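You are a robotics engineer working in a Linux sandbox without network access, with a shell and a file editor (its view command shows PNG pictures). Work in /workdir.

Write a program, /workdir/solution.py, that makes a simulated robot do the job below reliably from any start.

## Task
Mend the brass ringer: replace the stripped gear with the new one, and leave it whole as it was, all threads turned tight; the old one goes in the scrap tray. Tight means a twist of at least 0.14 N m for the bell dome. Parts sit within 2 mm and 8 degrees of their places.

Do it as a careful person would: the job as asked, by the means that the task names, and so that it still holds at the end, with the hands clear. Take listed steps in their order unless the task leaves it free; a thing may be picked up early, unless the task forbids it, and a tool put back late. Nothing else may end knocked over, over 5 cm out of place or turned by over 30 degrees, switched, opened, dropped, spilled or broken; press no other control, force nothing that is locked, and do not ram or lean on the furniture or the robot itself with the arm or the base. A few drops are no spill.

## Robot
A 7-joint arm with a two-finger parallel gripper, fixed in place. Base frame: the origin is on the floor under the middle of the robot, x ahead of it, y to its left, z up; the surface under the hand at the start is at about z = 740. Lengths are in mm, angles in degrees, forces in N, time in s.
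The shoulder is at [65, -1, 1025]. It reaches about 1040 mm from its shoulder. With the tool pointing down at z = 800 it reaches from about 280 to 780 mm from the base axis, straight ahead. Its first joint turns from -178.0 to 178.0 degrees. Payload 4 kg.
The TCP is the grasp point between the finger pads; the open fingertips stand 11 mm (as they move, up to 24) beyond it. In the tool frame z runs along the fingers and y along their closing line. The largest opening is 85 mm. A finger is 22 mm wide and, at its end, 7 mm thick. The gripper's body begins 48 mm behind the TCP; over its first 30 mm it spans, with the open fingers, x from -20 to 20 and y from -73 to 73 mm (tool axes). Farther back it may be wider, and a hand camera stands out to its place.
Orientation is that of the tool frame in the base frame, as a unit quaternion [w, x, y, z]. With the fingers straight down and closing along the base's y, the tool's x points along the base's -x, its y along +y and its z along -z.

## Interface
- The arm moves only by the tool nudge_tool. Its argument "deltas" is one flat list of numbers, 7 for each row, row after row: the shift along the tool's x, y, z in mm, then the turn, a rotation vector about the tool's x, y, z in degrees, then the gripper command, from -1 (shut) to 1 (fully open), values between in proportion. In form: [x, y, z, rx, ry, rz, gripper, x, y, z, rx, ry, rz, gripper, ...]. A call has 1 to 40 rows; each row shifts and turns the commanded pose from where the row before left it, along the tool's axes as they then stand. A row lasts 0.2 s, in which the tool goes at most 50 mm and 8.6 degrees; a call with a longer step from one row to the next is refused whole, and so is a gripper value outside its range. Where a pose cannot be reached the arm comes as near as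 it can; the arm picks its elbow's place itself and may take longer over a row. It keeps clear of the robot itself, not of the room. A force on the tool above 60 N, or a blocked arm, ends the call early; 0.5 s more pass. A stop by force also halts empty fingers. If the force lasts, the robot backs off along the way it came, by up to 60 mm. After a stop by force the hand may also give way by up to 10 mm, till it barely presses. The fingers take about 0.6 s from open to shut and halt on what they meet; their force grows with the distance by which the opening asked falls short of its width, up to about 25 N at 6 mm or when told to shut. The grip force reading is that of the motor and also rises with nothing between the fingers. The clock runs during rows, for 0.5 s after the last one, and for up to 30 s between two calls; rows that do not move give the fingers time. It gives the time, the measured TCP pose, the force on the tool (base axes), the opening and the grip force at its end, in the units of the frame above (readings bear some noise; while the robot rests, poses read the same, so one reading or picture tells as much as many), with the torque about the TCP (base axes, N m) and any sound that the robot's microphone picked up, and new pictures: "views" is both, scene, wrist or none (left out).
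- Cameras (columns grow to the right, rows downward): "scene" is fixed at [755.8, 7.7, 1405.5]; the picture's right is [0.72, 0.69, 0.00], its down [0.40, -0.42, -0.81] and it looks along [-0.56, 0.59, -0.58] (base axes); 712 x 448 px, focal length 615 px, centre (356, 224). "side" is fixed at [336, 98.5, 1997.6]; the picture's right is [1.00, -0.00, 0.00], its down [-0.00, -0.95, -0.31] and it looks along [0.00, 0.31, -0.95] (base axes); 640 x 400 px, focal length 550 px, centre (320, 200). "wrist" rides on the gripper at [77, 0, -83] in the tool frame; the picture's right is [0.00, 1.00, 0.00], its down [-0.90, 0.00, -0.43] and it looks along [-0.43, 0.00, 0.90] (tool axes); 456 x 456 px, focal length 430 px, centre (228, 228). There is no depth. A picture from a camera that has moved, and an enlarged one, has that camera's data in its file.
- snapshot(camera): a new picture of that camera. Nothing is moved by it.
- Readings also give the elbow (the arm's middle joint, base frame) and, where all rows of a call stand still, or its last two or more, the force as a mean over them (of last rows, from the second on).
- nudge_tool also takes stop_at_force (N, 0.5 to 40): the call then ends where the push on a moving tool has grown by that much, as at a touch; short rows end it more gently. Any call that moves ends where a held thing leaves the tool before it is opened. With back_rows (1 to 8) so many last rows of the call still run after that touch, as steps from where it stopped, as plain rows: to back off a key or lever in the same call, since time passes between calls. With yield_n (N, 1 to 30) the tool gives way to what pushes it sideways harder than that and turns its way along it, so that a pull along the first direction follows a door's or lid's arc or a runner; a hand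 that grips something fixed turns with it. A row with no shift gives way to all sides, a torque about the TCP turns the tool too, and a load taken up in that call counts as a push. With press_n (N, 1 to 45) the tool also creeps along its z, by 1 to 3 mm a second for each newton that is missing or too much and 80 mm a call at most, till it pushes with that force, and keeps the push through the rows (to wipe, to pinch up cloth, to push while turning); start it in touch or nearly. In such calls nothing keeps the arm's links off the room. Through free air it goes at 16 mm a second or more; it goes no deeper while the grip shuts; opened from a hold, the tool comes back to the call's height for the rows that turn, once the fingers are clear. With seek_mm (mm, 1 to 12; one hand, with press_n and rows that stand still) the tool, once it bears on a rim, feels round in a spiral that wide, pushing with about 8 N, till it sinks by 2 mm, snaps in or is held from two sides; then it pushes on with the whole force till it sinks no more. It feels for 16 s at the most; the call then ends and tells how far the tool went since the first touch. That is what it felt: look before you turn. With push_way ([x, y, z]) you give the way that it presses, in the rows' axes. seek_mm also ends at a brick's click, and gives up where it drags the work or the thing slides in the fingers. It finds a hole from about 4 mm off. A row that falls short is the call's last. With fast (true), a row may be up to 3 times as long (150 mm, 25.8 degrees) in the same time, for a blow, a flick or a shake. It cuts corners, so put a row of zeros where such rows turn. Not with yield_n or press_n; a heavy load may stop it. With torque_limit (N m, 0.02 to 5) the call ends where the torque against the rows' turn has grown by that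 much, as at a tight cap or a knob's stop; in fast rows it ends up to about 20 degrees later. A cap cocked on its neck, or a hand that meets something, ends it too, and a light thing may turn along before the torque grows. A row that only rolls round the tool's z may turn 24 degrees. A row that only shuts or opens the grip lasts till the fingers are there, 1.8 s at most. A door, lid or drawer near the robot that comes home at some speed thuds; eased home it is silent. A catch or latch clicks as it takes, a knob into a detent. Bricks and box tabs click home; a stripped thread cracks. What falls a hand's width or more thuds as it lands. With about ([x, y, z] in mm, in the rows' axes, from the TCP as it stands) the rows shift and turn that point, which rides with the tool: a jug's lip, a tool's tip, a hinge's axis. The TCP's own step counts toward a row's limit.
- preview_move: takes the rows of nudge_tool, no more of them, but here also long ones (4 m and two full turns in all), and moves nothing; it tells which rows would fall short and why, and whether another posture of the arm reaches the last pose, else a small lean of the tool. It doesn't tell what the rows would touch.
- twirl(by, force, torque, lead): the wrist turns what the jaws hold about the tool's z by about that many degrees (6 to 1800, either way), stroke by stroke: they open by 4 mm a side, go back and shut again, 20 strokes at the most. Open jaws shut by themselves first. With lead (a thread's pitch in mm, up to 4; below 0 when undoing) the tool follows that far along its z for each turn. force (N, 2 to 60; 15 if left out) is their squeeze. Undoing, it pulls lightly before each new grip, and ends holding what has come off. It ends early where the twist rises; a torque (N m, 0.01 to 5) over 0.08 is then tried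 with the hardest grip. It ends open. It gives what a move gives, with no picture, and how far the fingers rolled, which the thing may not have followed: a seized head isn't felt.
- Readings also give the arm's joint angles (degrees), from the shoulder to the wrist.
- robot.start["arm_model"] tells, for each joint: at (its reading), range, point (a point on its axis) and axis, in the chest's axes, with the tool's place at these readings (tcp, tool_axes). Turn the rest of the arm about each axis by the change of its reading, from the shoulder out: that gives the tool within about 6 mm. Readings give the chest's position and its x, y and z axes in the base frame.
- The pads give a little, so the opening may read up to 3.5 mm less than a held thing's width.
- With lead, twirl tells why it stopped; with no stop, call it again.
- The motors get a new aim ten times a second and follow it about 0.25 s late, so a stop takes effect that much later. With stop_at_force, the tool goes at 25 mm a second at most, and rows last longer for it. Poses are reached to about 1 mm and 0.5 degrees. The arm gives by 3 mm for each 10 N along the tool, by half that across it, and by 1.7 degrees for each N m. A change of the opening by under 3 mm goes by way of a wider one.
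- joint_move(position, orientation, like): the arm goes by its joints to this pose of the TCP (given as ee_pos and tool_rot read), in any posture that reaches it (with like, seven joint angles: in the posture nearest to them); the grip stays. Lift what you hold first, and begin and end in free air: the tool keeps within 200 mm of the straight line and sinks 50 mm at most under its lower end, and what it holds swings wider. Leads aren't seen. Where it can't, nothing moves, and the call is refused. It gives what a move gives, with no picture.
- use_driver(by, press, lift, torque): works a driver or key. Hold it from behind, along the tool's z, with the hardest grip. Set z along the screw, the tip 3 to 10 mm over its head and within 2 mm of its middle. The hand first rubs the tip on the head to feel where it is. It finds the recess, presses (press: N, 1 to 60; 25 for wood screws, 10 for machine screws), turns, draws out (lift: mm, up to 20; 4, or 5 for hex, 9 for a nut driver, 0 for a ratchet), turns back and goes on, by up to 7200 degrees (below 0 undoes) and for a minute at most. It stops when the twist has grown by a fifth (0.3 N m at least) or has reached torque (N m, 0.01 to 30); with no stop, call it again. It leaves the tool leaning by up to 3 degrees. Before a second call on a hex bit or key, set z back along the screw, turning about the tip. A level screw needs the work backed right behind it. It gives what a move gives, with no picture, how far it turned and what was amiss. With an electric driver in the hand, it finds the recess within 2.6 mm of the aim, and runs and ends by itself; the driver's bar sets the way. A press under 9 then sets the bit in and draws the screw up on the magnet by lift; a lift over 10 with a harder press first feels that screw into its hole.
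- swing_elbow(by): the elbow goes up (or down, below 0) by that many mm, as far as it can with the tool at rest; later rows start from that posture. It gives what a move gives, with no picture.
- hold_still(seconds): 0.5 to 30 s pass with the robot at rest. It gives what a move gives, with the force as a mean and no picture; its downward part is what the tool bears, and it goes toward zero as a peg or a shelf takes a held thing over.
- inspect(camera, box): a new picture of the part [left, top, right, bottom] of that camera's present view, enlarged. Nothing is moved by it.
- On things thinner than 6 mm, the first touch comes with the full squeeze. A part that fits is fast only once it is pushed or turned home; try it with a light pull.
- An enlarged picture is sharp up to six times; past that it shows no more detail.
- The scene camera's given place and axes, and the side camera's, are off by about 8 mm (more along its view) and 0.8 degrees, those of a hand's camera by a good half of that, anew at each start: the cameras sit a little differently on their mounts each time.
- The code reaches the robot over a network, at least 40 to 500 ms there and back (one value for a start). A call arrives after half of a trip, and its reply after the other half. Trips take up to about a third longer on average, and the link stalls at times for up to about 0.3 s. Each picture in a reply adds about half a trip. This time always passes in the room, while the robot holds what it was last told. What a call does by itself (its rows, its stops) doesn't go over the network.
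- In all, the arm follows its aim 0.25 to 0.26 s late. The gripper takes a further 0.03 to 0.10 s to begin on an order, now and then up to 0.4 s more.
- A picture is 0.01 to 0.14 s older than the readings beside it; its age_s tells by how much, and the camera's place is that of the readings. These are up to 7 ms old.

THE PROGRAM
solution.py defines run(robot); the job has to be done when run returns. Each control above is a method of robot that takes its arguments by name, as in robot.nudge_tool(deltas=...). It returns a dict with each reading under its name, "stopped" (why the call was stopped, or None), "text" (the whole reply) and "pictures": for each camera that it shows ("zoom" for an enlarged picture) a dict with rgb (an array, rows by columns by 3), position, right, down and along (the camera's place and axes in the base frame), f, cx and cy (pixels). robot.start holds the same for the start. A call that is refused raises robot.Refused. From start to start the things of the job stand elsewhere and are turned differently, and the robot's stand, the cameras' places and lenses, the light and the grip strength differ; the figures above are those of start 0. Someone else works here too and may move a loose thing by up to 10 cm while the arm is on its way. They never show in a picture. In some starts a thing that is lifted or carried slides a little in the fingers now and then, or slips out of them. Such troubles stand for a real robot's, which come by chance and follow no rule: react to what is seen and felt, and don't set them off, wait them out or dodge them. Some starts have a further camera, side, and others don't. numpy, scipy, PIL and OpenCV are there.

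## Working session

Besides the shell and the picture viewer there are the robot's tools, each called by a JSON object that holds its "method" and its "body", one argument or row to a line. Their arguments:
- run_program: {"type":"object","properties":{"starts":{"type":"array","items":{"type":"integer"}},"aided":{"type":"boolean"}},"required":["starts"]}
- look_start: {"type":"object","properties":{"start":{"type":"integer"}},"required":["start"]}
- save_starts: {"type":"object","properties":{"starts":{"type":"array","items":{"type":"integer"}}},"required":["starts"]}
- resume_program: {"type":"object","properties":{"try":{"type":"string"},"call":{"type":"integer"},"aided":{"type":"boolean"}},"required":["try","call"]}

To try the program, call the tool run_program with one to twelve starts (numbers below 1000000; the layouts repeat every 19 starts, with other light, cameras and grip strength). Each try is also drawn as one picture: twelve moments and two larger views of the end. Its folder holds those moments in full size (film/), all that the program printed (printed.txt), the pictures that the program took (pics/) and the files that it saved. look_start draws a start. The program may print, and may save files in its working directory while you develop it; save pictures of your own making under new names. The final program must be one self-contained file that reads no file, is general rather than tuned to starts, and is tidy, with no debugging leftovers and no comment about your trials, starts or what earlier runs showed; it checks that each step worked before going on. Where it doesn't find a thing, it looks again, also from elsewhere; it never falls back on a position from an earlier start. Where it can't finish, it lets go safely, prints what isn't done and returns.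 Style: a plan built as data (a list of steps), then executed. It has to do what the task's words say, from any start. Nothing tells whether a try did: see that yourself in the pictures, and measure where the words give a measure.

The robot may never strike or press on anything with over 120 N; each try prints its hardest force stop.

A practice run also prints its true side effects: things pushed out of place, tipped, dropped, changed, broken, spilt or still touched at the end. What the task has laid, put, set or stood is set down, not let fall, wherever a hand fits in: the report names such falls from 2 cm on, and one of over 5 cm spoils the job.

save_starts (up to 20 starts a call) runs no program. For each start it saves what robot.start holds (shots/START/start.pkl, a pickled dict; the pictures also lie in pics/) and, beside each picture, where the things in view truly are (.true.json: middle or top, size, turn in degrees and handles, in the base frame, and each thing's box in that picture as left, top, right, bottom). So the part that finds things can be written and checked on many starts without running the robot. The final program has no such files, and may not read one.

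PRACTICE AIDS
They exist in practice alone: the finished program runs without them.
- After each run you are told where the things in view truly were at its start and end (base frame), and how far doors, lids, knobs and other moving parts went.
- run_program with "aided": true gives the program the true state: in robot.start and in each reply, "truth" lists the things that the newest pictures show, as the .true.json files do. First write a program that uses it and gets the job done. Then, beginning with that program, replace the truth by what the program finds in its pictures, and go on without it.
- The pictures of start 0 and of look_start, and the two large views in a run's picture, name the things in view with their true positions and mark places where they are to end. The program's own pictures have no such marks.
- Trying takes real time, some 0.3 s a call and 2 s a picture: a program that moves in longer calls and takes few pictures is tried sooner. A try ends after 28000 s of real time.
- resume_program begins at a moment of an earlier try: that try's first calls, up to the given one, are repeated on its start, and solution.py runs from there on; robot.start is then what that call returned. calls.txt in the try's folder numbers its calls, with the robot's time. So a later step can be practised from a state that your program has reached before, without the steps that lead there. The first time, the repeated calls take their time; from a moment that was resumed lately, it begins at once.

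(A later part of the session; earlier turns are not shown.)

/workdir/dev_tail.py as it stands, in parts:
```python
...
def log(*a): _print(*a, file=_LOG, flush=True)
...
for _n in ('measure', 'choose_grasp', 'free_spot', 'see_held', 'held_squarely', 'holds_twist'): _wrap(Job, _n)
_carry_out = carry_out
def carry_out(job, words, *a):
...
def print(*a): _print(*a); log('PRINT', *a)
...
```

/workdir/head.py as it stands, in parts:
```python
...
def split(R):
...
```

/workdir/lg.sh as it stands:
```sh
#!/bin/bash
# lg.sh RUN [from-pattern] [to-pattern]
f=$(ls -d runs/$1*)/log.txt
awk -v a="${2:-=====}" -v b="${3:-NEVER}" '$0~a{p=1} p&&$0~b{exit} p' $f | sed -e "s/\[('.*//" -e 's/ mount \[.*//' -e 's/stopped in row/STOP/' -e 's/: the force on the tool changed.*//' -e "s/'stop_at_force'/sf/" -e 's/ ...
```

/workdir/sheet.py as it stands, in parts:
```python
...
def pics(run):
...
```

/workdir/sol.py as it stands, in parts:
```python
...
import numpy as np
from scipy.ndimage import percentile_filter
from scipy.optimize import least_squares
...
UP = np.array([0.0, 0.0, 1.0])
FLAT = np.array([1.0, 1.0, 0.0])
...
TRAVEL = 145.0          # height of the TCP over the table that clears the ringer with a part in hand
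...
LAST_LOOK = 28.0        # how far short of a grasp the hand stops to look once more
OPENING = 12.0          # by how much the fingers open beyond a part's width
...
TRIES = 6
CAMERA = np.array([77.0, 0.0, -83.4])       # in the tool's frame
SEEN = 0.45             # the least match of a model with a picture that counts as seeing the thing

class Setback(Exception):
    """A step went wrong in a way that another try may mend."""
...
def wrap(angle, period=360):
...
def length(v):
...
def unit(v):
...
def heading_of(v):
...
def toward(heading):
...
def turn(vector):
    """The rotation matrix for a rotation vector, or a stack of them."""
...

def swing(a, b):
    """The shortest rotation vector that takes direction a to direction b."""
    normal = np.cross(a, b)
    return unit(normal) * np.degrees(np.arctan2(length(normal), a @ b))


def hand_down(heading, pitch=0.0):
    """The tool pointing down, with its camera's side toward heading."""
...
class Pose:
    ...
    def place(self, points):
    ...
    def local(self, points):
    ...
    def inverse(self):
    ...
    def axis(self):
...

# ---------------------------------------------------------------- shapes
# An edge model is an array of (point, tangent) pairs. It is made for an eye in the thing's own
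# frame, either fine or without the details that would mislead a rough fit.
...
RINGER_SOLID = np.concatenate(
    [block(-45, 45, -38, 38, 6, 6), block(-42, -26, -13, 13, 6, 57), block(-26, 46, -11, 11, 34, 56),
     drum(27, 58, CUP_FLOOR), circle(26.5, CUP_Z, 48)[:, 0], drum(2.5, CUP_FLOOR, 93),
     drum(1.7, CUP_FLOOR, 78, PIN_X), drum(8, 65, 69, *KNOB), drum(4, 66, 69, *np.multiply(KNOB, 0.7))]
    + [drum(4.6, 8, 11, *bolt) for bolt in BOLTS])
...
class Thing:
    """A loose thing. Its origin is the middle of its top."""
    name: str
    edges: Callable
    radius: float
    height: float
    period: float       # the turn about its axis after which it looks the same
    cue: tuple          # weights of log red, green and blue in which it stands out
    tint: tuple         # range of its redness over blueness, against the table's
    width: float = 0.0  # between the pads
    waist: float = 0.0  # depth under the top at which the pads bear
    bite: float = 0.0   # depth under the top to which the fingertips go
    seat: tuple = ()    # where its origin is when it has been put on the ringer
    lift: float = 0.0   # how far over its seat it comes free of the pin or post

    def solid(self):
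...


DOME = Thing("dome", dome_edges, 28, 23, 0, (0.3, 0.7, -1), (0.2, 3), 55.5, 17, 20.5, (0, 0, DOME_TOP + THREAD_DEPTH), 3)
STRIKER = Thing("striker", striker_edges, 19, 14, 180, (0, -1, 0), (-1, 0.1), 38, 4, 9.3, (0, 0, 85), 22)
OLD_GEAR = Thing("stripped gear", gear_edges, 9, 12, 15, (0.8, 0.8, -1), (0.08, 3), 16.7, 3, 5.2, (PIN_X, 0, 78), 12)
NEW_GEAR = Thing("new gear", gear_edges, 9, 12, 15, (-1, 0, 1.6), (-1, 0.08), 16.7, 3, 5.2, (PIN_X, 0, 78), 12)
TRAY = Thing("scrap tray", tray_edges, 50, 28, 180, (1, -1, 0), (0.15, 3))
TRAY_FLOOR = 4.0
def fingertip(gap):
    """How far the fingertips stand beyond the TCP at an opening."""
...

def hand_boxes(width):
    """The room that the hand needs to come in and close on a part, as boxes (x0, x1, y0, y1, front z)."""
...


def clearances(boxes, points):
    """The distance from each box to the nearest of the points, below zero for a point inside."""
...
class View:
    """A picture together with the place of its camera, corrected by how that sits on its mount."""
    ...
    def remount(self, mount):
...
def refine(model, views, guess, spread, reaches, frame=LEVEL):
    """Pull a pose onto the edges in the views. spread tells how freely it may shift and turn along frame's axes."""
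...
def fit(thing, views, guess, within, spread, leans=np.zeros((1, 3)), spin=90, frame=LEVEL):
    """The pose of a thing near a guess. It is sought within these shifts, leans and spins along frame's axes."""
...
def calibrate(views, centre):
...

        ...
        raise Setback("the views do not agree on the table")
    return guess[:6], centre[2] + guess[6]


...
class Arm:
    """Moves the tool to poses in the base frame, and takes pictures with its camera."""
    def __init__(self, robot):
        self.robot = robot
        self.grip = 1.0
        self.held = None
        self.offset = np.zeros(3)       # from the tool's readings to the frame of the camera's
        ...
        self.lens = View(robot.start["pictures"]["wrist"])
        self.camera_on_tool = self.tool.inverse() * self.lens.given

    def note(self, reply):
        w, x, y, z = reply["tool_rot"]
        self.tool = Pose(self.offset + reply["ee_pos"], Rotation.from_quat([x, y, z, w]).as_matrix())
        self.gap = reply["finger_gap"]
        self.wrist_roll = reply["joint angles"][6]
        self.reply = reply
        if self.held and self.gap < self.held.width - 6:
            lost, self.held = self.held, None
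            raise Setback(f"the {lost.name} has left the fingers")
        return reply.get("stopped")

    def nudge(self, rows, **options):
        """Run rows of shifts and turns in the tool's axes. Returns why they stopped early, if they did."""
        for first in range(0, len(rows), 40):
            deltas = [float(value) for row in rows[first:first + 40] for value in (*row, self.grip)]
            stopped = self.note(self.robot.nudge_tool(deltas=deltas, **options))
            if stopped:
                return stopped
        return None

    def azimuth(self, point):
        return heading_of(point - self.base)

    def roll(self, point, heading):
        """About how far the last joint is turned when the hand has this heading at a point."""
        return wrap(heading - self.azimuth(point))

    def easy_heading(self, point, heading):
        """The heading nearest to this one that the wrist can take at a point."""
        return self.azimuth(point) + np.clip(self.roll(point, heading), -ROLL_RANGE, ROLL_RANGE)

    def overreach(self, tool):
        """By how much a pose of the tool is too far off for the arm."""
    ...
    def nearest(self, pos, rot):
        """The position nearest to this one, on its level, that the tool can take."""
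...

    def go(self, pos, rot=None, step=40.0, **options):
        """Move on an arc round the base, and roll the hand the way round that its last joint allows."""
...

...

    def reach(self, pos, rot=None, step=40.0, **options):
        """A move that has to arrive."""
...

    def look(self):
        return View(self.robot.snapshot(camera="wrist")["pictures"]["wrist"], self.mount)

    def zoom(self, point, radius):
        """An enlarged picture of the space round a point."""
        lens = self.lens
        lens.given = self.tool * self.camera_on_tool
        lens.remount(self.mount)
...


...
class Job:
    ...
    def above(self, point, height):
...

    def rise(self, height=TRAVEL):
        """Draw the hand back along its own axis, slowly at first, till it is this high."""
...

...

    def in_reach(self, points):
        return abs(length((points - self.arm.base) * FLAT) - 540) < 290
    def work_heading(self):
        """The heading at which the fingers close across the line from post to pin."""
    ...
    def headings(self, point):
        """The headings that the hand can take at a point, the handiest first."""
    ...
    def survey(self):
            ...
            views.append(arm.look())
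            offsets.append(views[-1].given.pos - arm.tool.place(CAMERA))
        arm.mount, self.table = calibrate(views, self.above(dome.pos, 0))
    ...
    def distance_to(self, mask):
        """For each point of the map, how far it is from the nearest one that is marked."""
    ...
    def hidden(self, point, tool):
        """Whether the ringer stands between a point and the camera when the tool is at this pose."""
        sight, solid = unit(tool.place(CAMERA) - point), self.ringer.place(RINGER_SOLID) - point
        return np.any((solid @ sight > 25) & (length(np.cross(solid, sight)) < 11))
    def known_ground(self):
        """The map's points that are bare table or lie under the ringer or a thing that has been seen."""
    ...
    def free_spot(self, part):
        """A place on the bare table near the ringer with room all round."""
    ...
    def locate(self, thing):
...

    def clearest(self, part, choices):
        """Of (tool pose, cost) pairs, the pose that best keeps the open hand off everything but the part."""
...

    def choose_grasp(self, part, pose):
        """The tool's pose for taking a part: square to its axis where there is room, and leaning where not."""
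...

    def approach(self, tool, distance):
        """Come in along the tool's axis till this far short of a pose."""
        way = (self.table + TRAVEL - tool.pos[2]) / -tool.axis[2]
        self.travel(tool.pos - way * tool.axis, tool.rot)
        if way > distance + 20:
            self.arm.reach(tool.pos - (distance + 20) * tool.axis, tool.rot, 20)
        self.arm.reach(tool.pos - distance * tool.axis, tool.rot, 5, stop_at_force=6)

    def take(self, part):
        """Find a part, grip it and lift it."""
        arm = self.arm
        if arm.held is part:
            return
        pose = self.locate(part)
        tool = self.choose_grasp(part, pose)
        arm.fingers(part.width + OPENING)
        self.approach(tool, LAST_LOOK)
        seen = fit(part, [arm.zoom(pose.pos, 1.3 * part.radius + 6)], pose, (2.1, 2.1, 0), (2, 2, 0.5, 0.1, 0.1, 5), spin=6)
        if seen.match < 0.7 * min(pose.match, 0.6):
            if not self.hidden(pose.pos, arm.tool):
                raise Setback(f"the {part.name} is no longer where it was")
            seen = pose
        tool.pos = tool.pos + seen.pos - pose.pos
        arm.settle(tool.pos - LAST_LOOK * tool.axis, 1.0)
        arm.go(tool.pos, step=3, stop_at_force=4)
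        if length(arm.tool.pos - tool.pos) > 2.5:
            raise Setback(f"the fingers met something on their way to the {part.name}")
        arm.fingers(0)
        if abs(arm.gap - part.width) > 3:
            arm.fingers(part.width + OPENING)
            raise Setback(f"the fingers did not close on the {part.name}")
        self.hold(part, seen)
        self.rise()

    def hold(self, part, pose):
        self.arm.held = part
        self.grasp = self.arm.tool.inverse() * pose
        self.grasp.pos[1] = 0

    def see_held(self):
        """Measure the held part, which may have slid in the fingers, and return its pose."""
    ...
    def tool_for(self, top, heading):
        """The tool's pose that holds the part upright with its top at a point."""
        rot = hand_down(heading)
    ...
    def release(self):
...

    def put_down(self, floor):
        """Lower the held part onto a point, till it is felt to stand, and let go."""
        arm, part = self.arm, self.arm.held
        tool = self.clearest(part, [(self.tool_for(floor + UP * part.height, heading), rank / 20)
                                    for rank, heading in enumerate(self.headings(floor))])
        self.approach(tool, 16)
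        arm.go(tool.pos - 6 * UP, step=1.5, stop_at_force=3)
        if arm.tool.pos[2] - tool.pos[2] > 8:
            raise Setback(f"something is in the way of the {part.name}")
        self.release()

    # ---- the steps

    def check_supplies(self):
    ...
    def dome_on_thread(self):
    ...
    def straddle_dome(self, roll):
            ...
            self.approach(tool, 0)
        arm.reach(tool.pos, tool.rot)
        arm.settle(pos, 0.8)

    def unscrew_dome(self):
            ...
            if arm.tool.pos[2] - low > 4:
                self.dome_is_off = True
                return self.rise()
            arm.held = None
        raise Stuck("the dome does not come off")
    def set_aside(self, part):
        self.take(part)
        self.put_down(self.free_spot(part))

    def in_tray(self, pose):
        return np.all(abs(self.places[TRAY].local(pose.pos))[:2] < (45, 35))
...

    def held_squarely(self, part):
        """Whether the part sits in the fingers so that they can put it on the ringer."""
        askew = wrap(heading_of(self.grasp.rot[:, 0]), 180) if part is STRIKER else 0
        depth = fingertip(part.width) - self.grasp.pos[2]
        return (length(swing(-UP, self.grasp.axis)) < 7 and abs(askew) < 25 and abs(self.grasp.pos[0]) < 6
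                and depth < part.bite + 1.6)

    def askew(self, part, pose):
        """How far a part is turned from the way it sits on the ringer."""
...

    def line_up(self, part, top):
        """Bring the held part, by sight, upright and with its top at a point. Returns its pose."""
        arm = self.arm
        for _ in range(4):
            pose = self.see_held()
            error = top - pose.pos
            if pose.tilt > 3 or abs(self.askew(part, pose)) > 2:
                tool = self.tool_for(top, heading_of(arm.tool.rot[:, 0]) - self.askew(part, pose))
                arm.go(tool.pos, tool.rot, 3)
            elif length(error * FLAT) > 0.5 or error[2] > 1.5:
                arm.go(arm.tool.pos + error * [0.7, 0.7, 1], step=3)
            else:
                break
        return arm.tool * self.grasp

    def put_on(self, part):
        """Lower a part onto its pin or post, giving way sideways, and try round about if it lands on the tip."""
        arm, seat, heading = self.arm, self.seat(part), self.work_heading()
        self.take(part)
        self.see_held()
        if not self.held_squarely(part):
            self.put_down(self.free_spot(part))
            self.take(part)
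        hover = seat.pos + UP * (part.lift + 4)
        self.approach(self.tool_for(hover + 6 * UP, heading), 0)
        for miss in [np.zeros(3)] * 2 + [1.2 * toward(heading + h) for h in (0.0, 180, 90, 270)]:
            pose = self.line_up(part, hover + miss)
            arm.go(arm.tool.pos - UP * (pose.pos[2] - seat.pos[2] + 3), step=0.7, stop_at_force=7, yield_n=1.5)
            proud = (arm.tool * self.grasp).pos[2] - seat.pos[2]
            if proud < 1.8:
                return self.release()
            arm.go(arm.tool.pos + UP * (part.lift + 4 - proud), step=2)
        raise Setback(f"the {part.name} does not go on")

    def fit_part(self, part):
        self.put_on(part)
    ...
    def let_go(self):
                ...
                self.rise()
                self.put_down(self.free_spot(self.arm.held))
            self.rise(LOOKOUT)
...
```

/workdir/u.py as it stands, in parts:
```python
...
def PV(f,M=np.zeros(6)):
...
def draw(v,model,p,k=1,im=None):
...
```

{"method": "resume_program", "body": {
  "try": "025_start3",
  "call": 94,
  "aided": true
}}

```text
start 3: the program ran to its end; ended at 241 s after 32 calls; force stops 0; side effects: rb worn is still touched; picture: runs/027_start3/film.png
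truly, at the start (base frame, mm): new gear middle [271.0, 391.0, 746.0], turned -52.0 degrees; bell dome middle [330.0, 418.0, 826.0], turned 0.0 degrees; scrap tray top [427.0, 355.0, 744.0], turned -33.0 degrees; leaflet middle [398.0, 576.0, 873.0], turned 1.0 degrees; scrap tray middle [427.0, 355.0, 754.0], turned -33.0 degrees
truly, at the end (base frame, mm): new gear middle [271.0, 391.0, 746.0], turned -52.0 degrees; bell striker middle [207.0, 418.0, 747.0], turned 0.0 degrees; bell dome middle [232.0, 323.0, 752.0], turned -146.0 degrees; stripped gear middle [429.0, 356.0, 865.0], turned -28.0 degrees; scrap tray top [427.0, 355.0, 744.0], turned -33.0 degrees; scrap tray middle [427.0, 355.0, 754.0], turned -33.0 degrees; leaflet middle [398.0, 576.0, 873.0], turned 1.0 degrees; swarf magnet middle [695.0, 353.0, 751.0], turned 0.0 degrees; wiper pad middle [760.0, 343.0, 754.0], turned 0.0 degrees; brush stand middle [793.0, 438.0, 754.0], turned 0.0 degrees
.9 [346.8, 418.8, 839.2] gap 28.1 gf 0.0 None None
210.3 [346.8, 418.8, 839.2] gap 18.0 gf 0.1 None None
211.4 [346.8, 418.8, 839.2] gap 27.9 gf 0.1 None None
212.8 [346.7, 418.8, 839.2] gap 16.8 gf 0.2 None None
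214.0 [346.8, 418.8, 839.2] gap 28.0 gf 0.1 None None
215.4 [346.8, 418.7, 839.1] gap 16.7 gf 1.4 None None
216.6 [346.8, 418.7, 839.2] gap 28.4 gf 0.0 None None
218.4 [346.8, 418.7, 839.1] gap 16.4 gf 5.6 None None
219.6 [346.8, 418.7, 839.1] gap 27.8 gf 0.0 None None
221.0 [346.8, 418.5, 839.1] gap 16.2 gf 9.9 None None
222.2 [346.8, 418.5, 839.1] gap 27.9 gf 0.1 None None
223.5 [346.8, 418.5, 839.1] gap 16.4 gf 13.9 None None
224.7 [346.8, 418.5, 839.1] gap 27.8 gf 0.1 None None
226.1 [346.8, 418.5, 839.1] gap 16.4 gf 1.3 None None
time: 226.1
ee_pos: [346.8, 418.5, 839.1]
tool_rot: [0.001, 1.0, 0.0, -0.001]
contact_force: [-0.5, 0.0, -0.1]
mean force: [0.03, 0.1, -0.08]
ft_torque: [0.0, 0.02, -0.01]
finger_gap: 16.4
grip_force: 1.3
joint angles: [56.8, 39.3, 2.2, 90.6, -1.9, 50.2, -53.8]
elbow: [210.5, 219.6, 1350.1]
joints allow a turn about the tool's z of: [170.0, -280.0]
chest position: [-0.1, 0.4, 1024.7]
chest axes: [[1.0, 0.0, 0.0], [0.0, 1.0, 0.0], [0.0, 0.0, 1.0]]
228.2 [347.2, 417.7, 870.8] gap 16.4 gf 1.1 None None
229.0 [345.8, 418.0, 888.9] gap 16.4 gf 1.5 None None
231.2 [346.5, 418.8, 920.8] gap 16.4 gf 1.1 None None
232.2 [346.4, 418.5, 956.0] gap 16.4 gf 0.9 None None
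233.7 [428.7, 354.8, 955.9] gap 16.4 gf 1.2 None None
   wrist [('stripped gear', [427.0, 354.0, 929.0], 1)]
   scene [('stripped gear', [427.0, 354.0, 929.0], 1)]
235.3 [429.1, 355.6, 891.3] gap 16.4 gf 0.8 None None
time: 235.3
ee_pos: [429.1, 355.6, 891.3]
tool_rot: [0.001, 0.97, -0.241, 0.001]
contact_force: [-0.2, -0.4, 0.4]
ft_torque: [-0.01, -0.01, 0.01]
finger_gap: 16.4
grip_force: 0.8
joint angles: [49.8, 35.7, 9.8, 86.3, -6.5, 58.6, -66.4]
elbow: [222.0, 185.7, 1368.7]
joints allow a turn about the tool's z of: [150.0, -290.0]
chest position: [-0.1, 0.4, 1024.7]
chest axes: [[1.0, 0.0, 0.0], [0.0, 1.0, 0.0], [0.0, 0.0, 1.0]]
   wrist [('stripped gear', [428.0, 356.0, 865.0], 1)]
   scene [('stripped gear', [428.0, 356.0, 865.0], 1)]
236.9 [429.6, 355.6, 891.1] gap 16.4 gf 1.2 None None
238.3 [429.7, 355.3, 890.9] gap 16.4 gf 1.1 None None
239.7 [429.1, 356.5, 891.0] gap 16.4 gf 0.5 None None
241.1 [429.8, 355.1, 891.7] gap 16.4 gf 0.9 None None
   wrist [('stripped gear', [429.0, 356.0, 865.0], 1)]
   scene [('stripped gear', [429.0, 356.0, 865.0], 1)]
```

```bash
cd /workdir && cat > exp1.py <<'EOF'
import numpy as np
def run(robot):
    def n(rows,g,**o):
        r=robot.nudge_tool(deltas=[float(v) for row in rows for v in (*row,g)],**o)
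        print(r['time'],r['ee_pos'],'gap',r['finger_gap'],'gf',r['grip_force'],r['stopped'] and r['stopped'][:50], r.get('sound') or '')
        return r
    def see():
        for cam in ('wrist','scene'):
            r=robot.snapshot(camera=cam)
        print('  ',cam,[(t['name'],t.get('centre'),t.get('tilt')) for t in r['truth'] if 'strip' in t['name']])
    Z=[0]*6
    g=GRIP/42.5-1; n([Z]*2,g)
    n([[0,0,-3.75,0,0,0]]*8,g); n([[0,0,-18,0,0,0]],g)
    n([[0,0,-3.75,0,0,0]]*8,g); n([[0,0,-17,0,0,0]]*2,g)
    n([[16.6,12.6,0,0,0,0]]*5,g); see()
    r=n([[0,0,16,0,0,-7]]*4,g); see()
    for i in range(4): n([[0,0,0,0,0,(-1)**i*7]]*4,g)
    see()
EOF
(echo "GRIP=0"; cat exp1.py) > solution.py
```

```text
(no output)
```

{"method": "resume_program", "body": {
  "try": "025_start3",
  "call": 94,
  "aided": true
}}

```text
start 3: the program ran to its end; ended at 221 s after 17 calls; force stops 0; side effects: rb worn is still touched; picture: runs/028_start3/film.png
truly, at the start (base frame, mm): new gear middle [271.0, 391.0, 746.0], turned -52.0 degrees; bell dome middle [330.0, 418.0, 826.0], turned 0.0 degrees; scrap tray top [427.0, 355.0, 744.0], turned -33.0 degrees; leaflet middle [398.0, 576.0, 873.0], turned 1.0 degrees; scrap tray middle [427.0, 355.0, 754.0], turned -33.0 degrees
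truly, at the end (base frame, mm): new gear middle [271.0, 391.0, 746.0], turned -52.0 degrees; bell striker middle [207.0, 418.0, 747.0], turned 0.0 degrees; bell dome middle [232.0, 323.0, 752.0], turned -146.0 degrees; stripped gear middle [429.0, 355.0, 861.0], turned 28.0 degrees; scrap tray top [427.0, 355.0, 744.0], turned -33.0 degrees; scrap tray middle [427.0, 355.0, 754.0], turned -33.0 degrees; leaflet middle [398.0, 576.0, 873.0], turned 1.0 degrees; swarf magnet middle [695.0, 353.0, 751.0], turned 0.0 degrees; wiper pad middle [760.0, 343.0, 754.0], turned 0.0 degrees; brush stand middle [793.0, 438.0, 754.0], turned 0.0 degrees
206.0 [346.8, 418.7, 839.2] gap 16.4 gf 28.7 None 
208.2 [346.2, 418.6, 868.8] gap 16.4 gf 29.4 None 
209.0 [345.7, 419.6, 887.4] gap 16.4 gf 28.6 None 
211.2 [346.1, 418.3, 918.1] gap 16.4 gf 29.0 None 
212.1 [345.5, 418.5, 951.8] gap 16.4 gf 28.3 None 
213.7 [430.6, 355.7, 951.4] gap 16.4 gf 28.8 None 
   scene [('stripped gear', [430.0, 355.0, 925.0], 1)]
215.3 [429.9, 356.2, 888.3] gap 16.4 gf 28.9 None 
   scene [('stripped gear', [429.0, 355.0, 861.0], 1)]
216.9 [430.2, 355.9, 888.4] gap 16.4 gf 29.2 None 
218.2 [430.2, 354.7, 888.8] gap 16.4 gf 28.5 None 
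219.6 [429.8, 355.6, 888.5] gap 16.4 gf 28.6 None 
221.0 [430.0, 354.7, 887.4] gap 16.4 gf 29.0 None 
   scene [('stripped gear', [429.0, 355.0, 861.0], 1)]
```

```bash
cd /workdir && (echo "GRIP=14"; cat exp1.py) > solution.py
```

```text
(no output)
```

{"method": "resume_program", "body": {
  "try": "025_start3",
  "call": 94,
  "aided": true
}}

```text
start 3: the program ran to its end; ended at 222 s after 17 calls; force stops 0; side effects: rb worn was dropped, not set down; picture: runs/029_start3/film.png
truly, at the start (base frame, mm): new gear middle [271.0, 391.0, 746.0], turned -52.0 degrees; bell dome middle [330.0, 418.0, 826.0], turned 0.0 degrees; scrap tray top [427.0, 355.0, 744.0], turned -33.0 degrees; leaflet middle [398.0, 576.0, 873.0], turned 1.0 degrees; scrap tray middle [427.0, 355.0, 754.0], turned -33.0 degrees
truly, at the end (base frame, mm): new gear middle [271.0, 391.0, 746.0], turned -52.0 degrees; bell striker middle [207.0, 418.0, 747.0], turned 0.0 degrees; bell dome middle [232.0, 323.0, 752.0], turned -146.0 degrees; stripped gear middle [429.0, 350.0, 750.0], turned 96.0 degrees; scrap tray top [427.0, 355.0, 744.0], turned -34.0 degrees; scrap tray middle [427.0, 355.0, 754.0], turned -34.0 degrees; leaflet middle [398.0, 576.0, 873.0], turned 1.0 degrees; swarf magnet middle [695.0, 353.0, 751.0], turned 0.0 degrees; wiper pad middle [760.0, 343.0, 754.0], turned 0.0 degrees; brush stand middle [793.0, 438.0, 754.0], turned 0.0 degrees
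206.0 [346.8, 418.6, 839.2] gap 16.4 gf 8.4 None 
208.2 [345.8, 418.7, 868.9] gap 16.4 gf 9.1 None 
209.0 [346.2, 419.0, 887.5] gap 16.4 gf 8.3 None 
211.2 [347.3, 418.3, 918.3] gap 16.4 gf 8.7 None 
212.1 [345.6, 418.2, 952.0] gap 16.4 gf 8.0 None 
213.9 [430.9, 355.5, 952.6] gap 16.4 gf 8.5 None 
   scene [('stripped gear', [430.0, 355.0, 925.0], 1)]
215.7 [430.1, 356.0, 888.4] gap 16.4 gf 8.6 None 
   scene [('stripped gear', [429.0, 355.0, 862.0], 1)]
217.7 [429.5, 355.5, 888.5] gap 13.0 gf 0.0 stopped in row 4: the held thing left the tool; th 
219.1 [429.7, 354.4, 888.8] gap 14.2 gf 0.1 None 
220.4 [429.4, 355.5, 888.5] gap 14.2 gf 0.1 None 
221.8 [429.7, 355.4, 888.4] gap 14.2 gf 0.0 None 
   scene [('stripped gear', [429.0, 350.0, 750.0], 180)]
```

```bash
cd /workdir && cat > t31.py <<'EOF'
from u import *
from sheet import pics
import re
def runinfo(run):
    st=pickle.load(open(run+'/state.pkl','rb')); return st
ims=[]
for run in ('runs/025_start0','runs/025_start3'):
    st=runinfo(run); P=pics(run); n=[k for k,f in P.items() if 'wrist' in f][1]
    im=np.array(Image.open(P[n]).convert('RGB')); ims.append(cv2.resize(im,None,fx=1.7,fy=1.7,interpolation=cv2.INTER_CUBIC))
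    print(n,P[n],st['mount'])
Image.fromarray(np.hstack(ims)).save('v/a.png')
print(json.load(open(glob.glob('shots/3/pics/*wrist.true.json')[0]))['things'][:2])
EOF
python3 t31.py
```

```text
10 runs/025_start0/pics/011_wrist.png [ 2.45 -3.18 -6.11 -0.18  0.04 -0.28]
12 runs/025_start3/pics/014_wrist.png [ 2.05  5.18  6.62  0.55 -0.08  0.52]
[{'name': 'new gear', 'centre': [271.0, 391.0, 746.0], 'size': [17.0, 16.0, 12.0], 'yaw': -52.0, 'tilt': 0, 'foot_top_z': [740.0, 752.0], 'box': [214, 145, 237, 170]}, {'name': 'bell dome', 'centre': [330.0, 418.0, 826.0], 'size': [56.0, 56.0, 23.0], 'yaw': 0.0, 'tilt': 0, 'foot_top_z': [814.0, 837.0], 'box': [225, 224, 302, 299]}]
```

View /workdir/v/a.png

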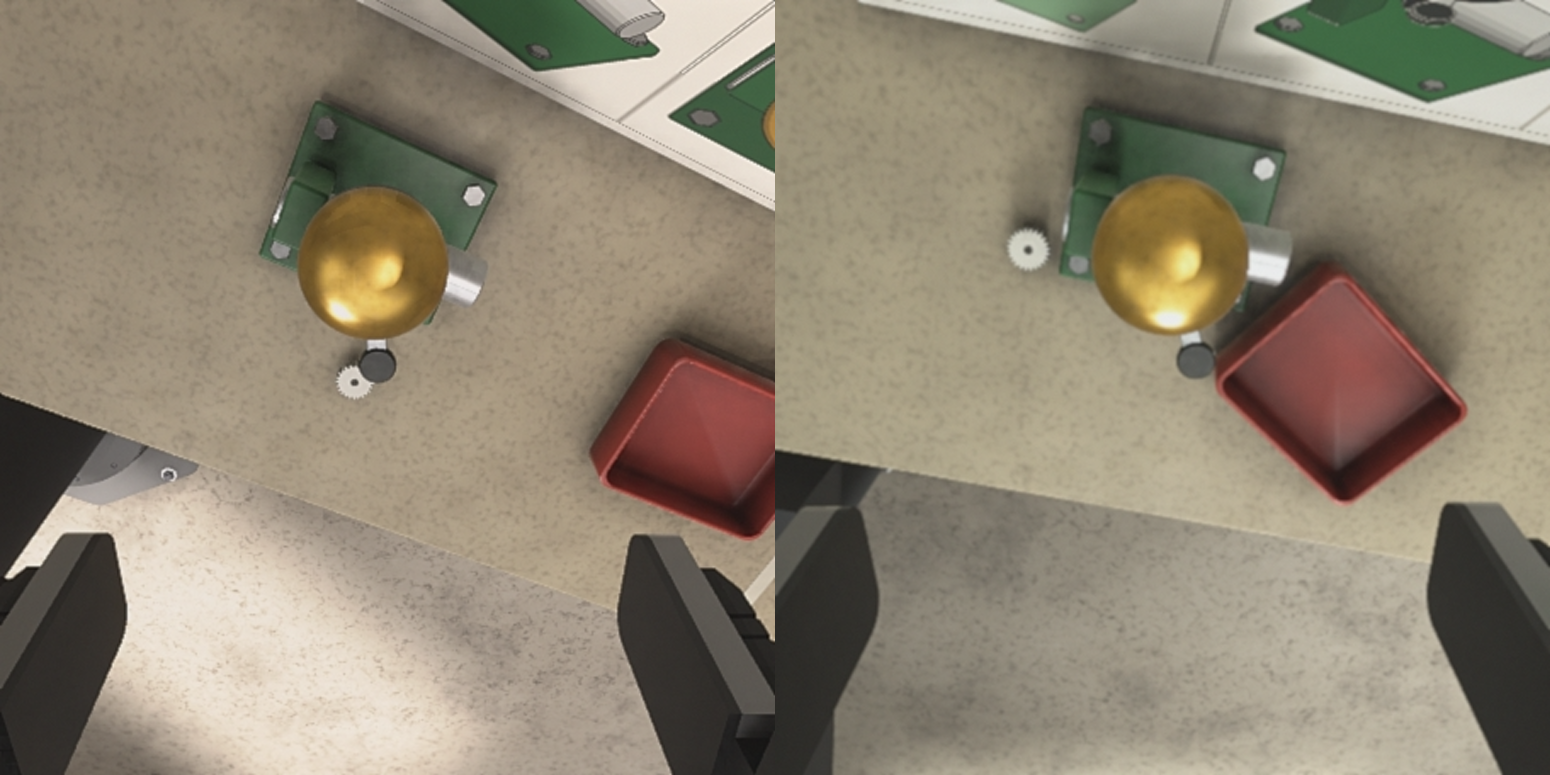

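```bash
cd /workdir && cat > t32.py <<'EOF'
from u import *
from sheet import pics
import re
A=[]
for s in range(19):
    st=pickle.load(open(f'shots/{s}/start.pkl','rb')); w,x,y,z=st['tool_rot']
    tool=Pose(np.array(st['ee_pos']),Rotation.from_quat([x,y,z,w]).as_matrix()); c=tool.inverse()*View(st['pictures']['wrist']).given
    A.append([*c.pos,np.degrees(np.arctan2(-c.rot[0,2],c.rot[2,2]))])
print(np.mean(A,0),np.std(A,0))
a=np.mean(A,0)[3]
LENS=Pose(CAMERA,turn([0,-a,0])@turn(UP*90)); print(LENS.rot.round(2))
def front(eye,fine): return np.array([[[10.6,s*(42.6+y),fingertip(85.2)],[0,1,0]] for s in(1,-1) for y in np.linspace(1.5,5.5,8)],float)
def inner(eye,fine): return np.array([[[x,s*42.6,fingertip(85.2)],[1,0,0]] for s in(1,-1) for x in np.linspace(-8,8,12)],float)
ims=[]
for run in sorted(glob.glob('runs/02[1-5]_*')):
    st=pickle.load(open(run+'/state.pkl','rb')); P=pics(run); ns=[k for k,f in P.items() if 'wrist' in f][:6]
    out=[]
    for n in ns:
        v=PV(P[n],st['mount']); tool=v.given*LENS.inverse(); row=[]
        for m in (front,inner):
            p=refine(m,[v],tool,(0.01,1 if m is inner else .01,5,.01,.01,.01),(2,1.5,1,.7,.6),tool.rot); row.append(tool.local(p.pos)[2])
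        row.append(tool.local(p.pos)[1])
        out.append(row)
    L=open(run+'/log.txt').read()
    zs=[float(re.findall(r'[\d.]+',l.split('->')[1])[2]) for l in L.split('\n') if l.startswith('fit stripped') and float(l.split(' m ')[-1][:4])>.7][:2]
    zn=[float(re.findall(r'[\d.]+',l.split('->')[1])[2]) for l in L.split('\n') if l.startswith('fit new') and float(l.split(' m ')[-1][:4])>.9][:3]
    tb=float(re.search(r'table ([\d.]+)',L).group(1))
    print(run[5:],'finger',np.median(out,0),np.std(out,0),'old',np.round(np.mean(zs)-818,2),'new',np.round(np.mean(zn)-752,2),'table %.2f'%(tb-740),'off',st['offset'])
    ims.append(draw(v,lambda e,f:np.concatenate([front(e,f),inner(e,f)]),tool,3)[850:1200])
Image.fromarray(np.vstack(ims[-4:])).save('v/a.png')
EOF
python3 t32.py
```

```text
[ 77.15   0.09 -83.6   25.48] [0.75 0.51 0.24 0.04]
[[ 0.   -0.9  -0.43]
 [ 1.    0.    0.  ]
 [ 0.   -0.43  0.9 ]]
021_start2 finger [-1.58  1.46  0.12] [0.98 0.03 0.02] old -0.07 new nan table 2.12 off [1.17 0.17 0.35]
022_start2 finger [-1.57  0.64  0.42] [0.88 0.05 0.02] old 0.93 new 1.27 table 0.49 off [1.02 0.18 0.05]
023_start2 finger [-1.68  0.86  0.64] [0.88 0.37 0.2 ] old 1.06 new 0.56 table -0.32 off [1.   0.22 0.26]
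024_start2 finger [-1.5   0.14 -0.57] [1.42 0.03 0.02] old 1.25 new 1.33 table 0.08 off [ 1.07 -0.16  0.09]
025_start0 finger [-2.49 -0.05  0.08] [0.18 0.04 0.02] old 1.62 new 1.83 table 0.78 off [ 1.12 -0.37  0.29]
025_start1 finger [-1.39  0.52 -0.06] [0.1  0.07 0.03] old 1.0 new 1.69 table 0.09 off [-0.48  0.78  0.28]
025_start3 finger [-2.82 -0.3   0.1 ] [0.19 0.05 0.04] old 1.74 new 2.49 table 1.17 off [ 0.94 -0.18  0.15]
025_start4 finger [ 0.73 -0.28  0.16] [0.92 0.03 0.03] old 1.35 new 1.72 table 0.62 off [-0.89  0.16 -0.17]
numpy/_core/fromnumeric.py:3860: RuntimeWarning: Mean of empty slice.
  return _methods._mean(a, axis=axis, dtype=dtype,
numpy/_core/_methods.py:144: RuntimeWarning: invalid value encountered in scalar divide
  ret = ret.dtype.type(ret / rcount)
```

```bash
cd /workdir && cp sol.py sol_v1.py && python3 - <<'EOF'
s=open('sol.py').read()
def rep(a,b,n=1):
    global s
    assert s.count(a)==n,(s.count(a),a)
    s=s.replace(a,b)
def between(a,b,new):
    global s
    i=s.index(a); j=s.index(b,i); s=s[:i]+new+s[j:]
rep('''CAMERA = np.array([77.0, 0.0, -83.4])       # in the tool's frame
''','')
rep('''# ---------------------------------------------------------------- shapes
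''','''CAMERA = Pose(np.array([77.0, 0.0, -83.4]), turn([0, -25.5, 0]) @ turn(90 * UP))      # in the tool's frame


# ---------------------------------------------------------------- shapes
''')
rep("arm.tool.place(CAMERA)","arm.tool.place(CAMERA.pos)")
rep("unit(tool.place(CAMERA) - point)","unit(tool.place(CAMERA.pos) - point)")
rep('''def hand_boxes(''','''def pad_edges(eye, fine):
    """The inner edges of the fingertips, wide open."""
    return np.array([[[x, y, fingertip(85.2)], [1, 0, 0]] for y in (-42.15, 42.15) for x in np.linspace(-8, 8, 12)])


def hand_boxes(''')
rep('''    return guess[:6], centre[2] + guess[6]
''','''    errors = []
    for view in views:      # the table tells the camera's depth on the hand only roughly, and the fingers tell it well
        tool = view.given * CAMERA.inverse()
        pads = refine(pad_edges, [view], tool, (0.01, 1, 5, 0.01, 0.01, 0.01), (2, 1.5, 1, 0.7, 0.6), tool.rot)
        errors.append(tool.local(pads.pos)[2])
    guess[:3] -= np.median(errors) * CAMERA.rot[2]
    for view in views:
        view.remount(guess)
    return guess[:6], centre[2] + guess[6] + np.median(errors)
''')
rep('''        self.camera_on_tool = self.tool.inverse() * self.lens.given
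''','')
rep("self.tool * self.camera_on_tool","self.tool * CAMERA")
between('    def note(self','    def azimuth(','''    def note(self, reply):
        w, x, y, z = reply["tool_rot"]
        self.tool = Pose(self.offset + reply["ee_pos"], Rotation.from_quat([x, y, z, w]).as_matrix())
        self.aim = self.tool        # the commanded pose, as well as it is known
        self.gap = reply["finger_gap"]
        self.wrist_roll = reply["joint angles"][6]
        self.reply = reply
        if self.held and self.gap < self.opening + 1.2:
            lost, self.held = self.held, None
            raise Setback(f"the {lost.name} has left the fingers")
        return reply.get("stopped")

    def nudge(self, rows, **options):
        """Run rows of shifts and turns in the tool's axes. Returns why they stopped early, if they did."""
        for first in range(0, len(rows), 40):
            deltas = [float(value) for row in rows[first:first + 40] for value in (*row, self.opening / 42.5 - 1)]
            stopped = self.note(self.robot.nudge_tool(deltas=deltas, **options))
            if stopped:
                return stopped
        return None

    def follow(self, poses, **options):
        """Move through poses, one to a row."""
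        steps = [a.inverse() * b for a, b in zip([self.aim] + poses, poses)]
        stopped = self.nudge([[*step.pos, *turn_vector(step.rot)] for step in steps], **options)
        if not stopped and "yield_n" not in options:
            error = poses[-1].inverse() * self.tool
            trust = 0.2 if length(error.pos) < 4 else 1.0
            self.aim = poses[-1] * Pose(trust * error.pos, turn(trust * turn_vector(error.rot)))
        return stopped

''')
rep("        self.grip = 1.0\n","        self.opening = 85.0\n")
rep('''def swing(a, b):''','''def turn_vector(matrix):
    return Rotation.from_matrix(matrix).as_rotvec(degrees=True)


def swing(a, b):''')
between('    def go(self, pos','    def look(self','''    def leg(self, here, there, step):
        """Poses on an arc round the base, with the hand rolling the way round that its last joint allows."""
        def polar(pose):
            lean = swing(-UP, pose.axis)
            roll = self.roll(pose.pos, heading_of(turn(-lean) @ pose.rot[:, 0]))
            return np.array([self.azimuth(pose.pos), length((pose.pos - self.base) * FLAT), pose.pos[2], roll, *lean])

        start = polar(here)
        start[3] = self.wrist_roll + wrap(start[3] - self.wrist_roll)
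        change = polar(there) - start
        if abs(wrap(change[3])) < 20:
            change[3] = wrap(change[3])
        distance = length([np.radians(change[0]) * (start[1] + max(change[1], 0)), *change[1:3]])
        count = int(np.ceil(max(distance / step, (abs(change[0] + change[3]) + length(change[4:])) / 8, 1)))
        return [Pose(self.base + radius * toward(azimuth) + UP * z, turn(lean) @ hand_down(azimuth + roll))
                for azimuth, radius, z, roll, *lean in np.linspace(start, start + change, count + 1)[1:]]

    def route(self, *stops):
        """The poses of a way through (pose, length of a row) pairs."""
        poses = [self.aim]
        for pose, step in stops:
            poses += self.leg(poses[-1], pose, step)
        return poses[1:]

    def go(self, pos, rot=None, step=40.0, **options):
        return self.follow(self.route((Pose(pos, self.aim.rot if rot is None else rot), step)), **options)

    def arrive(self, poses, **options):
        """A move that has to get to its end."""
        stopped = self.follow(poses, **options)
        if stopped or length(poses[-1].pos - self.tool.pos) > 10:
            raise Setback(f"the hand did not get to {np.round(poses[-1].pos)} ({stopped or 'out of reach'})")

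    def settle(self, pos, tolerance):
        """Take out the small error that a move leaves."""
        for _ in range(4):
            error = pos - self.tool.pos
            if length(error) < tolerance:
                return
            self.go(self.aim.pos + 0.5 * error)

    def fingers(self, opening):
        aim, self.opening = self.aim, min(opening, 85)
        self.nudge([[0] * 6] * 2)
        self.aim = aim

''')
between('    def rise(self','    def in_reach(','''    def doorstep(self, tool, height):
        """Where the hand begins or ends the straight way along its own axis to a pose, no higher than height."""
        way = np.clip((self.table + height - tool.pos[2]) / max(-tool.axis[2], 0.1), 0, 70)
        return Pose(self.arm.nearest(tool.pos - way * tool.axis, tool.rot), tool.rot)

    def aloft(self, point, rot, height):
        return Pose(self.arm.nearest(self.above(point, height), rot), rot)

    def way_up(self, height):
        """Stops that draw the hand back along its own axis, slowly at first, and take it at least this high."""
        here = self.arm.aim
        if here.pos[2] > self.table + height - 5:
            return []
        clear, door = self.doorstep(here, here.pos[2] - self.table + 20), self.doorstep(here, height)
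        return [(clear, 5), (door, 20), (self.aloft(door.pos, here.rot, height), 30)][here.pos[2] > self.table + TRAVEL - 5:]

    def travel(self, point, rot, height=TRAVEL):
        self.arm.arrive(self.arm.route(*self.way_up(height), (self.aloft(point, rot, height), 40)))

    def rise(self, height=TRAVEL):
        if self.way_up(height):
            self.arm.arrive(self.arm.route(*self.way_up(height)))

''')
between('    def clearest(self','    def choose_grasp(','''    def obstacles(self, part, near, within):
        """Points of everything but a part that stands near a point: the solid ones, and those of unknown ground."""
        solid = [self.ringer.place(RINGER_SOLID)]
        solid += [pose.place(thing.solid()) for thing, pose in self.places.items() if thing is not part]
        depth = self.distance_to(self.known_ground())[::12, ::12]
        unknown = (self.map[::12, ::12] + UP * np.minimum(1.7 * depth, 265)[..., None])[depth > 10]
        return [points[length((points - near) * FLAT) < within] for points in (np.concatenate(solid), unknown)]

    def clearest(self, part, choices):
        """Of (tool pose, cost) pairs, the pose that best keeps the open hand off everything but the part."""
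        solid, unknown = self.obstacles(part, choices[0][0].pos, 170)
        boxes = hand_boxes(part.width)
        corners = np.array([(x, y, box[4]) for box in boxes for x in box[:2] for y in box[2:4]])

        def cost(choice):
            tool, cost = choice
            gaps = np.append(clearances(boxes, tool.local(solid)), 2 * (tool.place(corners)[:, 2].min() - self.table))
            doubt = np.clip(10 - clearances(boxes[4:], tool.local(unknown)), 0, 20)
            cost += np.square(np.maximum(4 - gaps, 0)).sum() + 0.1 * (np.maximum(12 - gaps, 0).sum() + doubt.sum())
            return cost + self.arm.overreach(Pose(tool.pos - 50 * tool.axis, tool.rot))

        return min(choices, key=cost)[0]

''')
between('    def approach(self','    def hold(self','''    def approach(self, tool, distance):
        """Come in along the tool's axis till this far short of a pose."""
        arm, door = self.arm, self.doorstep(tool, TRAVEL)
        self.travel(door.pos, tool.rot)
        arm.arrive(arm.route((door, 25)))
        arm.arrive(arm.route((Pose(tool.pos - distance * tool.axis, tool.rot), 5)), stop_at_force=6)

    def carry(self, tool):
        """Lift the held part and take it to just over a pose of the tool, no higher than the way needs."""
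        arm, part = self.arm, self.arm.held
        if min(-arm.aim.axis[2], -tool.axis[2]) < 0.98:
            return self.approach(tool, 25)
        way = [arm.aim] + arm.route((tool, 22))
        points = np.array([pose.pos for pose in way])
        solid, unknown = self.obstacles(part, points.mean(0), length(points[0] - points[-1]) + 120)
        hang = (self.grasp.place(part.solid())[:, 2]).max()
        heights = np.full(len(way), self.table + TRAY.height + hang)
        for things, radius, depth in ((solid, part.radius + 18, hang), (solid, part.radius + 48, -10), (solid, 110, -48),
                                      (unknown, part.radius, hang), (unknown, 100, -58)):
            close = length((things - points[:, None]) * FLAT) < radius
            heights = np.maximum(heights, (close * (things[:, 2] + depth)).max(1, initial=0))
        heights = np.minimum(np.maximum.accumulate(heights), np.maximum.accumulate(heights[::-1])[::-1])
        heights = np.minimum(maximum_filter1d(heights, 3) + 7, self.table + TRAVEL)
        stops = [(Pose(pose.pos * FLAT + UP * z, pose.rot), 30) for pose, z in zip(way, heights)]
        lifted = Pose(points[0] * FLAT + UP * min(heights[0], points[0, 2] + part.lift + 3), way[0].rot)
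        arm.arrive(arm.route((lifted, 5), stops[0], *stops))

    def grip(self, part):
        """Find a part and close the fingers on it."""
        arm = self.arm
        if arm.held is part:
            return
        pose = self.locate(part)
        tool = self.choose_grasp(part, pose)
        arm.fingers(part.width + OPENING)
        self.approach(tool, LAST_LOOK)
        seen = fit(part, [arm.zoom(pose.pos, 1.3 * part.radius + 6)], pose, (2.1, 2.1, 0), (2, 2, 0.5, 0.1, 0.1, 5), spin=6)
        if seen.match < 0.7 * min(pose.match, 0.6):
            if not self.hidden(pose.pos, arm.tool):
                raise Setback(f"the {part.name} is no longer where it was")
            seen = pose
        tool.pos = tool.pos + seen.pos - pose.pos
        if arm.follow(arm.route((Pose(tool.pos - 20 * tool.axis, tool.rot), 5), (tool, 3)), stop_at_force=4):
            if length(arm.tool.pos - tool.pos) > 2.5:
                raise Setback(f"the fingers met something on their way to the {part.name}")
        else:
            arm.settle(tool.pos, 1.3)
        self.close_on(part, seen)

''')
between('    def hold(self','    def see_held(','''    def close_on(self, part, pose):
        arm = self.arm
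        arm.fingers(part.width - part.squeeze)
        if not arm.opening + 1.8 < arm.gap < part.width + 3:
            arm.fingers(part.width + OPENING)
            raise Setback(f"the fingers did not close on the {part.name}")
        arm.held = part
        self.grasp = arm.tool.inverse() * pose
        self.grasp.pos[1] = 0

''')
between('    def put_down(self','    # ---- the steps','''    def put_down(self, floor):
        """Carry the held part to a point, lower it till it is felt to stand, and let go."""
        arm, part = self.arm, self.arm.held
        present = arm.roll(arm.aim.pos, heading_of(arm.aim.rot[:, 0]))
        tool = self.clearest(part, [(self.tool_for(floor + UP * part.height, h), abs(arm.roll(floor, h) - present) / 90)
                                    for h in self.headings(floor)])
        self.carry(tool)
        arm.follow(arm.route((Pose(tool.pos + 7 * UP, tool.rot), 5), (Pose(tool.pos - 6 * UP, tool.rot), 1.5)), stop_at_force=3)
        if arm.tool.pos[2] - tool.pos[2] > 8:
            raise Setback(f"something is in the way of the {part.name}")
        self.release()

''')
rep("        arm.reach(tool.pos, tool.rot)\n        arm.settle(pos, 0.8)","        arm.arrive(arm.route((tool, 5)))\n        arm.settle(pos, 1.0)")
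rep('''            arm.fingers(0)
            if abs(arm.gap - DOME.width) > 3:
                raise Setback("the fingers did not close on the dome")
            self.hold(DOME, self.dome_on_thread())
''','''            self.close_on(DOME, self.dome_on_thread())
''')
rep('''                self.dome_is_off = True
                return self.rise()
''','''                self.dome_is_off = True
                return
''')
rep('''        self.take(part)
        self.put_down(self.free_spot(part))

''','''        self.grip(part)
        self.put_down(self.free_spot(part))

''')
rep('''        self.take(part)
        tray = self.locate(TRAY)
        self.put_down(self.above(tray.pos, TRAY_FLOOR))
''','''        self.grip(part)
        self.put_down(self.above(self.places[TRAY].pos, TRAY_FLOOR))
''')
between('    def held_squarely(','    def askew(','''    def held_squarely(self, part):
        """Whether the part sits in the fingers so that they can put it on the ringer."""
        askew = wrap(heading_of(self.grasp.rot[:, 0]), 180) if part is STRIKER else 0
        bite = fingertip(part.width) - self.grasp.pos[2]
        return (length(swing(-UP, self.grasp.axis)) < 7 and abs(askew) < 25 and abs(self.grasp.pos[0]) < 6
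                and part.waist - 1 < bite < part.bite + 2.5)

''')
between('    def line_up(','    def fit_part(','''    def line_up(self, part, top):
        """Bring the held part, by sight, upright and with its top at a point. Returns its pose."""
        arm = self.arm
        for _ in range(3):
            pose = self.see_held()
            if not self.held_squarely(part):
                raise Setback(f"the {part.name} has shifted in the fingers")
            if length((top - pose.pos) * FLAT) < 0.6 and pose.tilt < 3 and abs(self.askew(part, pose)) < 2:
                break
            tool = self.tool_for(top, heading_of(arm.tool.rot[:, 0]) - self.askew(part, pose))
            arm.go(tool.pos, tool.rot, 6)
        return arm.tool * self.grasp

    def put_on(self, part):
        """Lower a part onto its pin or post, giving way sideways, and try round about if it lands on the tip."""
        arm, seat, heading = self.arm, self.seat(part), self.work_heading()
        self.grip(part)
        if not self.held_squarely(part):
            self.put_down(self.free_spot(part))
            self.grip(part)
        hover = seat.pos + UP * (part.lift + 4)
        self.carry(self.tool_for(hover, heading))
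        for miss in [np.zeros(3)] * 2 + [1.2 * toward(heading + h) for h in (0.0, 180, 90, 270)]:
            under_tool = arm.tool.pos - self.line_up(part, hover + miss).pos
            stops = [(Pose(top + miss + under_tool, arm.aim.rot), step) for top, step in ((hover, 5), (seat.pos - 3 * UP, 0.7))]
            arm.follow(arm.route(*stops), stop_at_force=7, yield_n=1.5)
            proud = (arm.tool * self.grasp).pos[2] - seat.pos[2]
            if proud < min(0.6 * part.lift, 3.5):
                return self.release()
            arm.go(arm.tool.pos + UP * (part.lift + 4 - proud), step=2)
        raise Setback(f"the {part.name} does not go on")

''')
rep('''            under_tool = arm.tool.pos - self.line_up(part, hover + miss).pos
''','''            self.line_up(part, hover + miss)
            under_tool = -arm.tool.rot @ self.grasp.pos
''')
rep('''with its top at a point. Returns its pose."""''','''with its top at a point."""''')
rep('''            arm.go(tool.pos, tool.rot, 6)
        return arm.tool * self.grasp
''','''            arm.go(tool.pos, tool.rot, 6)
''')
rep('''        arm.fingers(0)
        for _ in range(30):''','''        arm.fingers(DOME.width - DOME.squeeze)
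        for _ in range(30):''')
rep('''                self.rise()
                self.put_down(self.free_spot(self.arm.held))''','''                self.put_down(self.free_spot(self.arm.held))''')
rep('''    waist: float = 0.0 ''','''    squeeze: float = 0.0    # by how much less the fingers are told to open
    waist: float = 0.0 ''')
rep("55.5, 17, 20.5,","55.5, 8, 17, 20.5,"); rep("38, 4, 9.3,","38, 4, 4, 9.3,")
rep("(0.08, 3), 16.7, 3, 5.2,","(0.08, 3), 16.6, 3.4, 3, 5.6,"); rep("(-1, 0.08), 16.7, 3, 5.2,","(-1, 0.08), 16.6, 3.4, 3, 6.8,")
rep("import percentile_filter","import maximum_filter1d, percentile_filter")
open('sol.py','w').write(s)
t=open('dev_tail.py').read()
if '_follow' not in t:
    t=t.replace("_carry_out = carry_out","""_follow = Arm.follow
def _f(self, poses, **o):
    a = self.aim; t = self.tool; r = _follow(self, poses, **o)
    if not r and 'yield_n' not in o: log('     ERR', round(float(length(poses[-1].pos - a.pos)), 1), self.tool.pos - poses[-1].pos, t.pos - a.pos, turn_vector(self.tool.rot @ poses[-1].rot.T))
    return r
Arm.follow = _f
_carry_out = carry_out""")
    open('dev_tail.py','w').write(t)
EOF
grep -n "\.reach(\|\.take(\|\.hold(\|arm.grip" sol.py; sed -i 's/| sed -e "s/| grep -v " ERR " | sed -e "s/' lg.sh; cat sol.py dev_tail.py > solution.py; python3 -c "import sol"
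```

```text
(no output)
```

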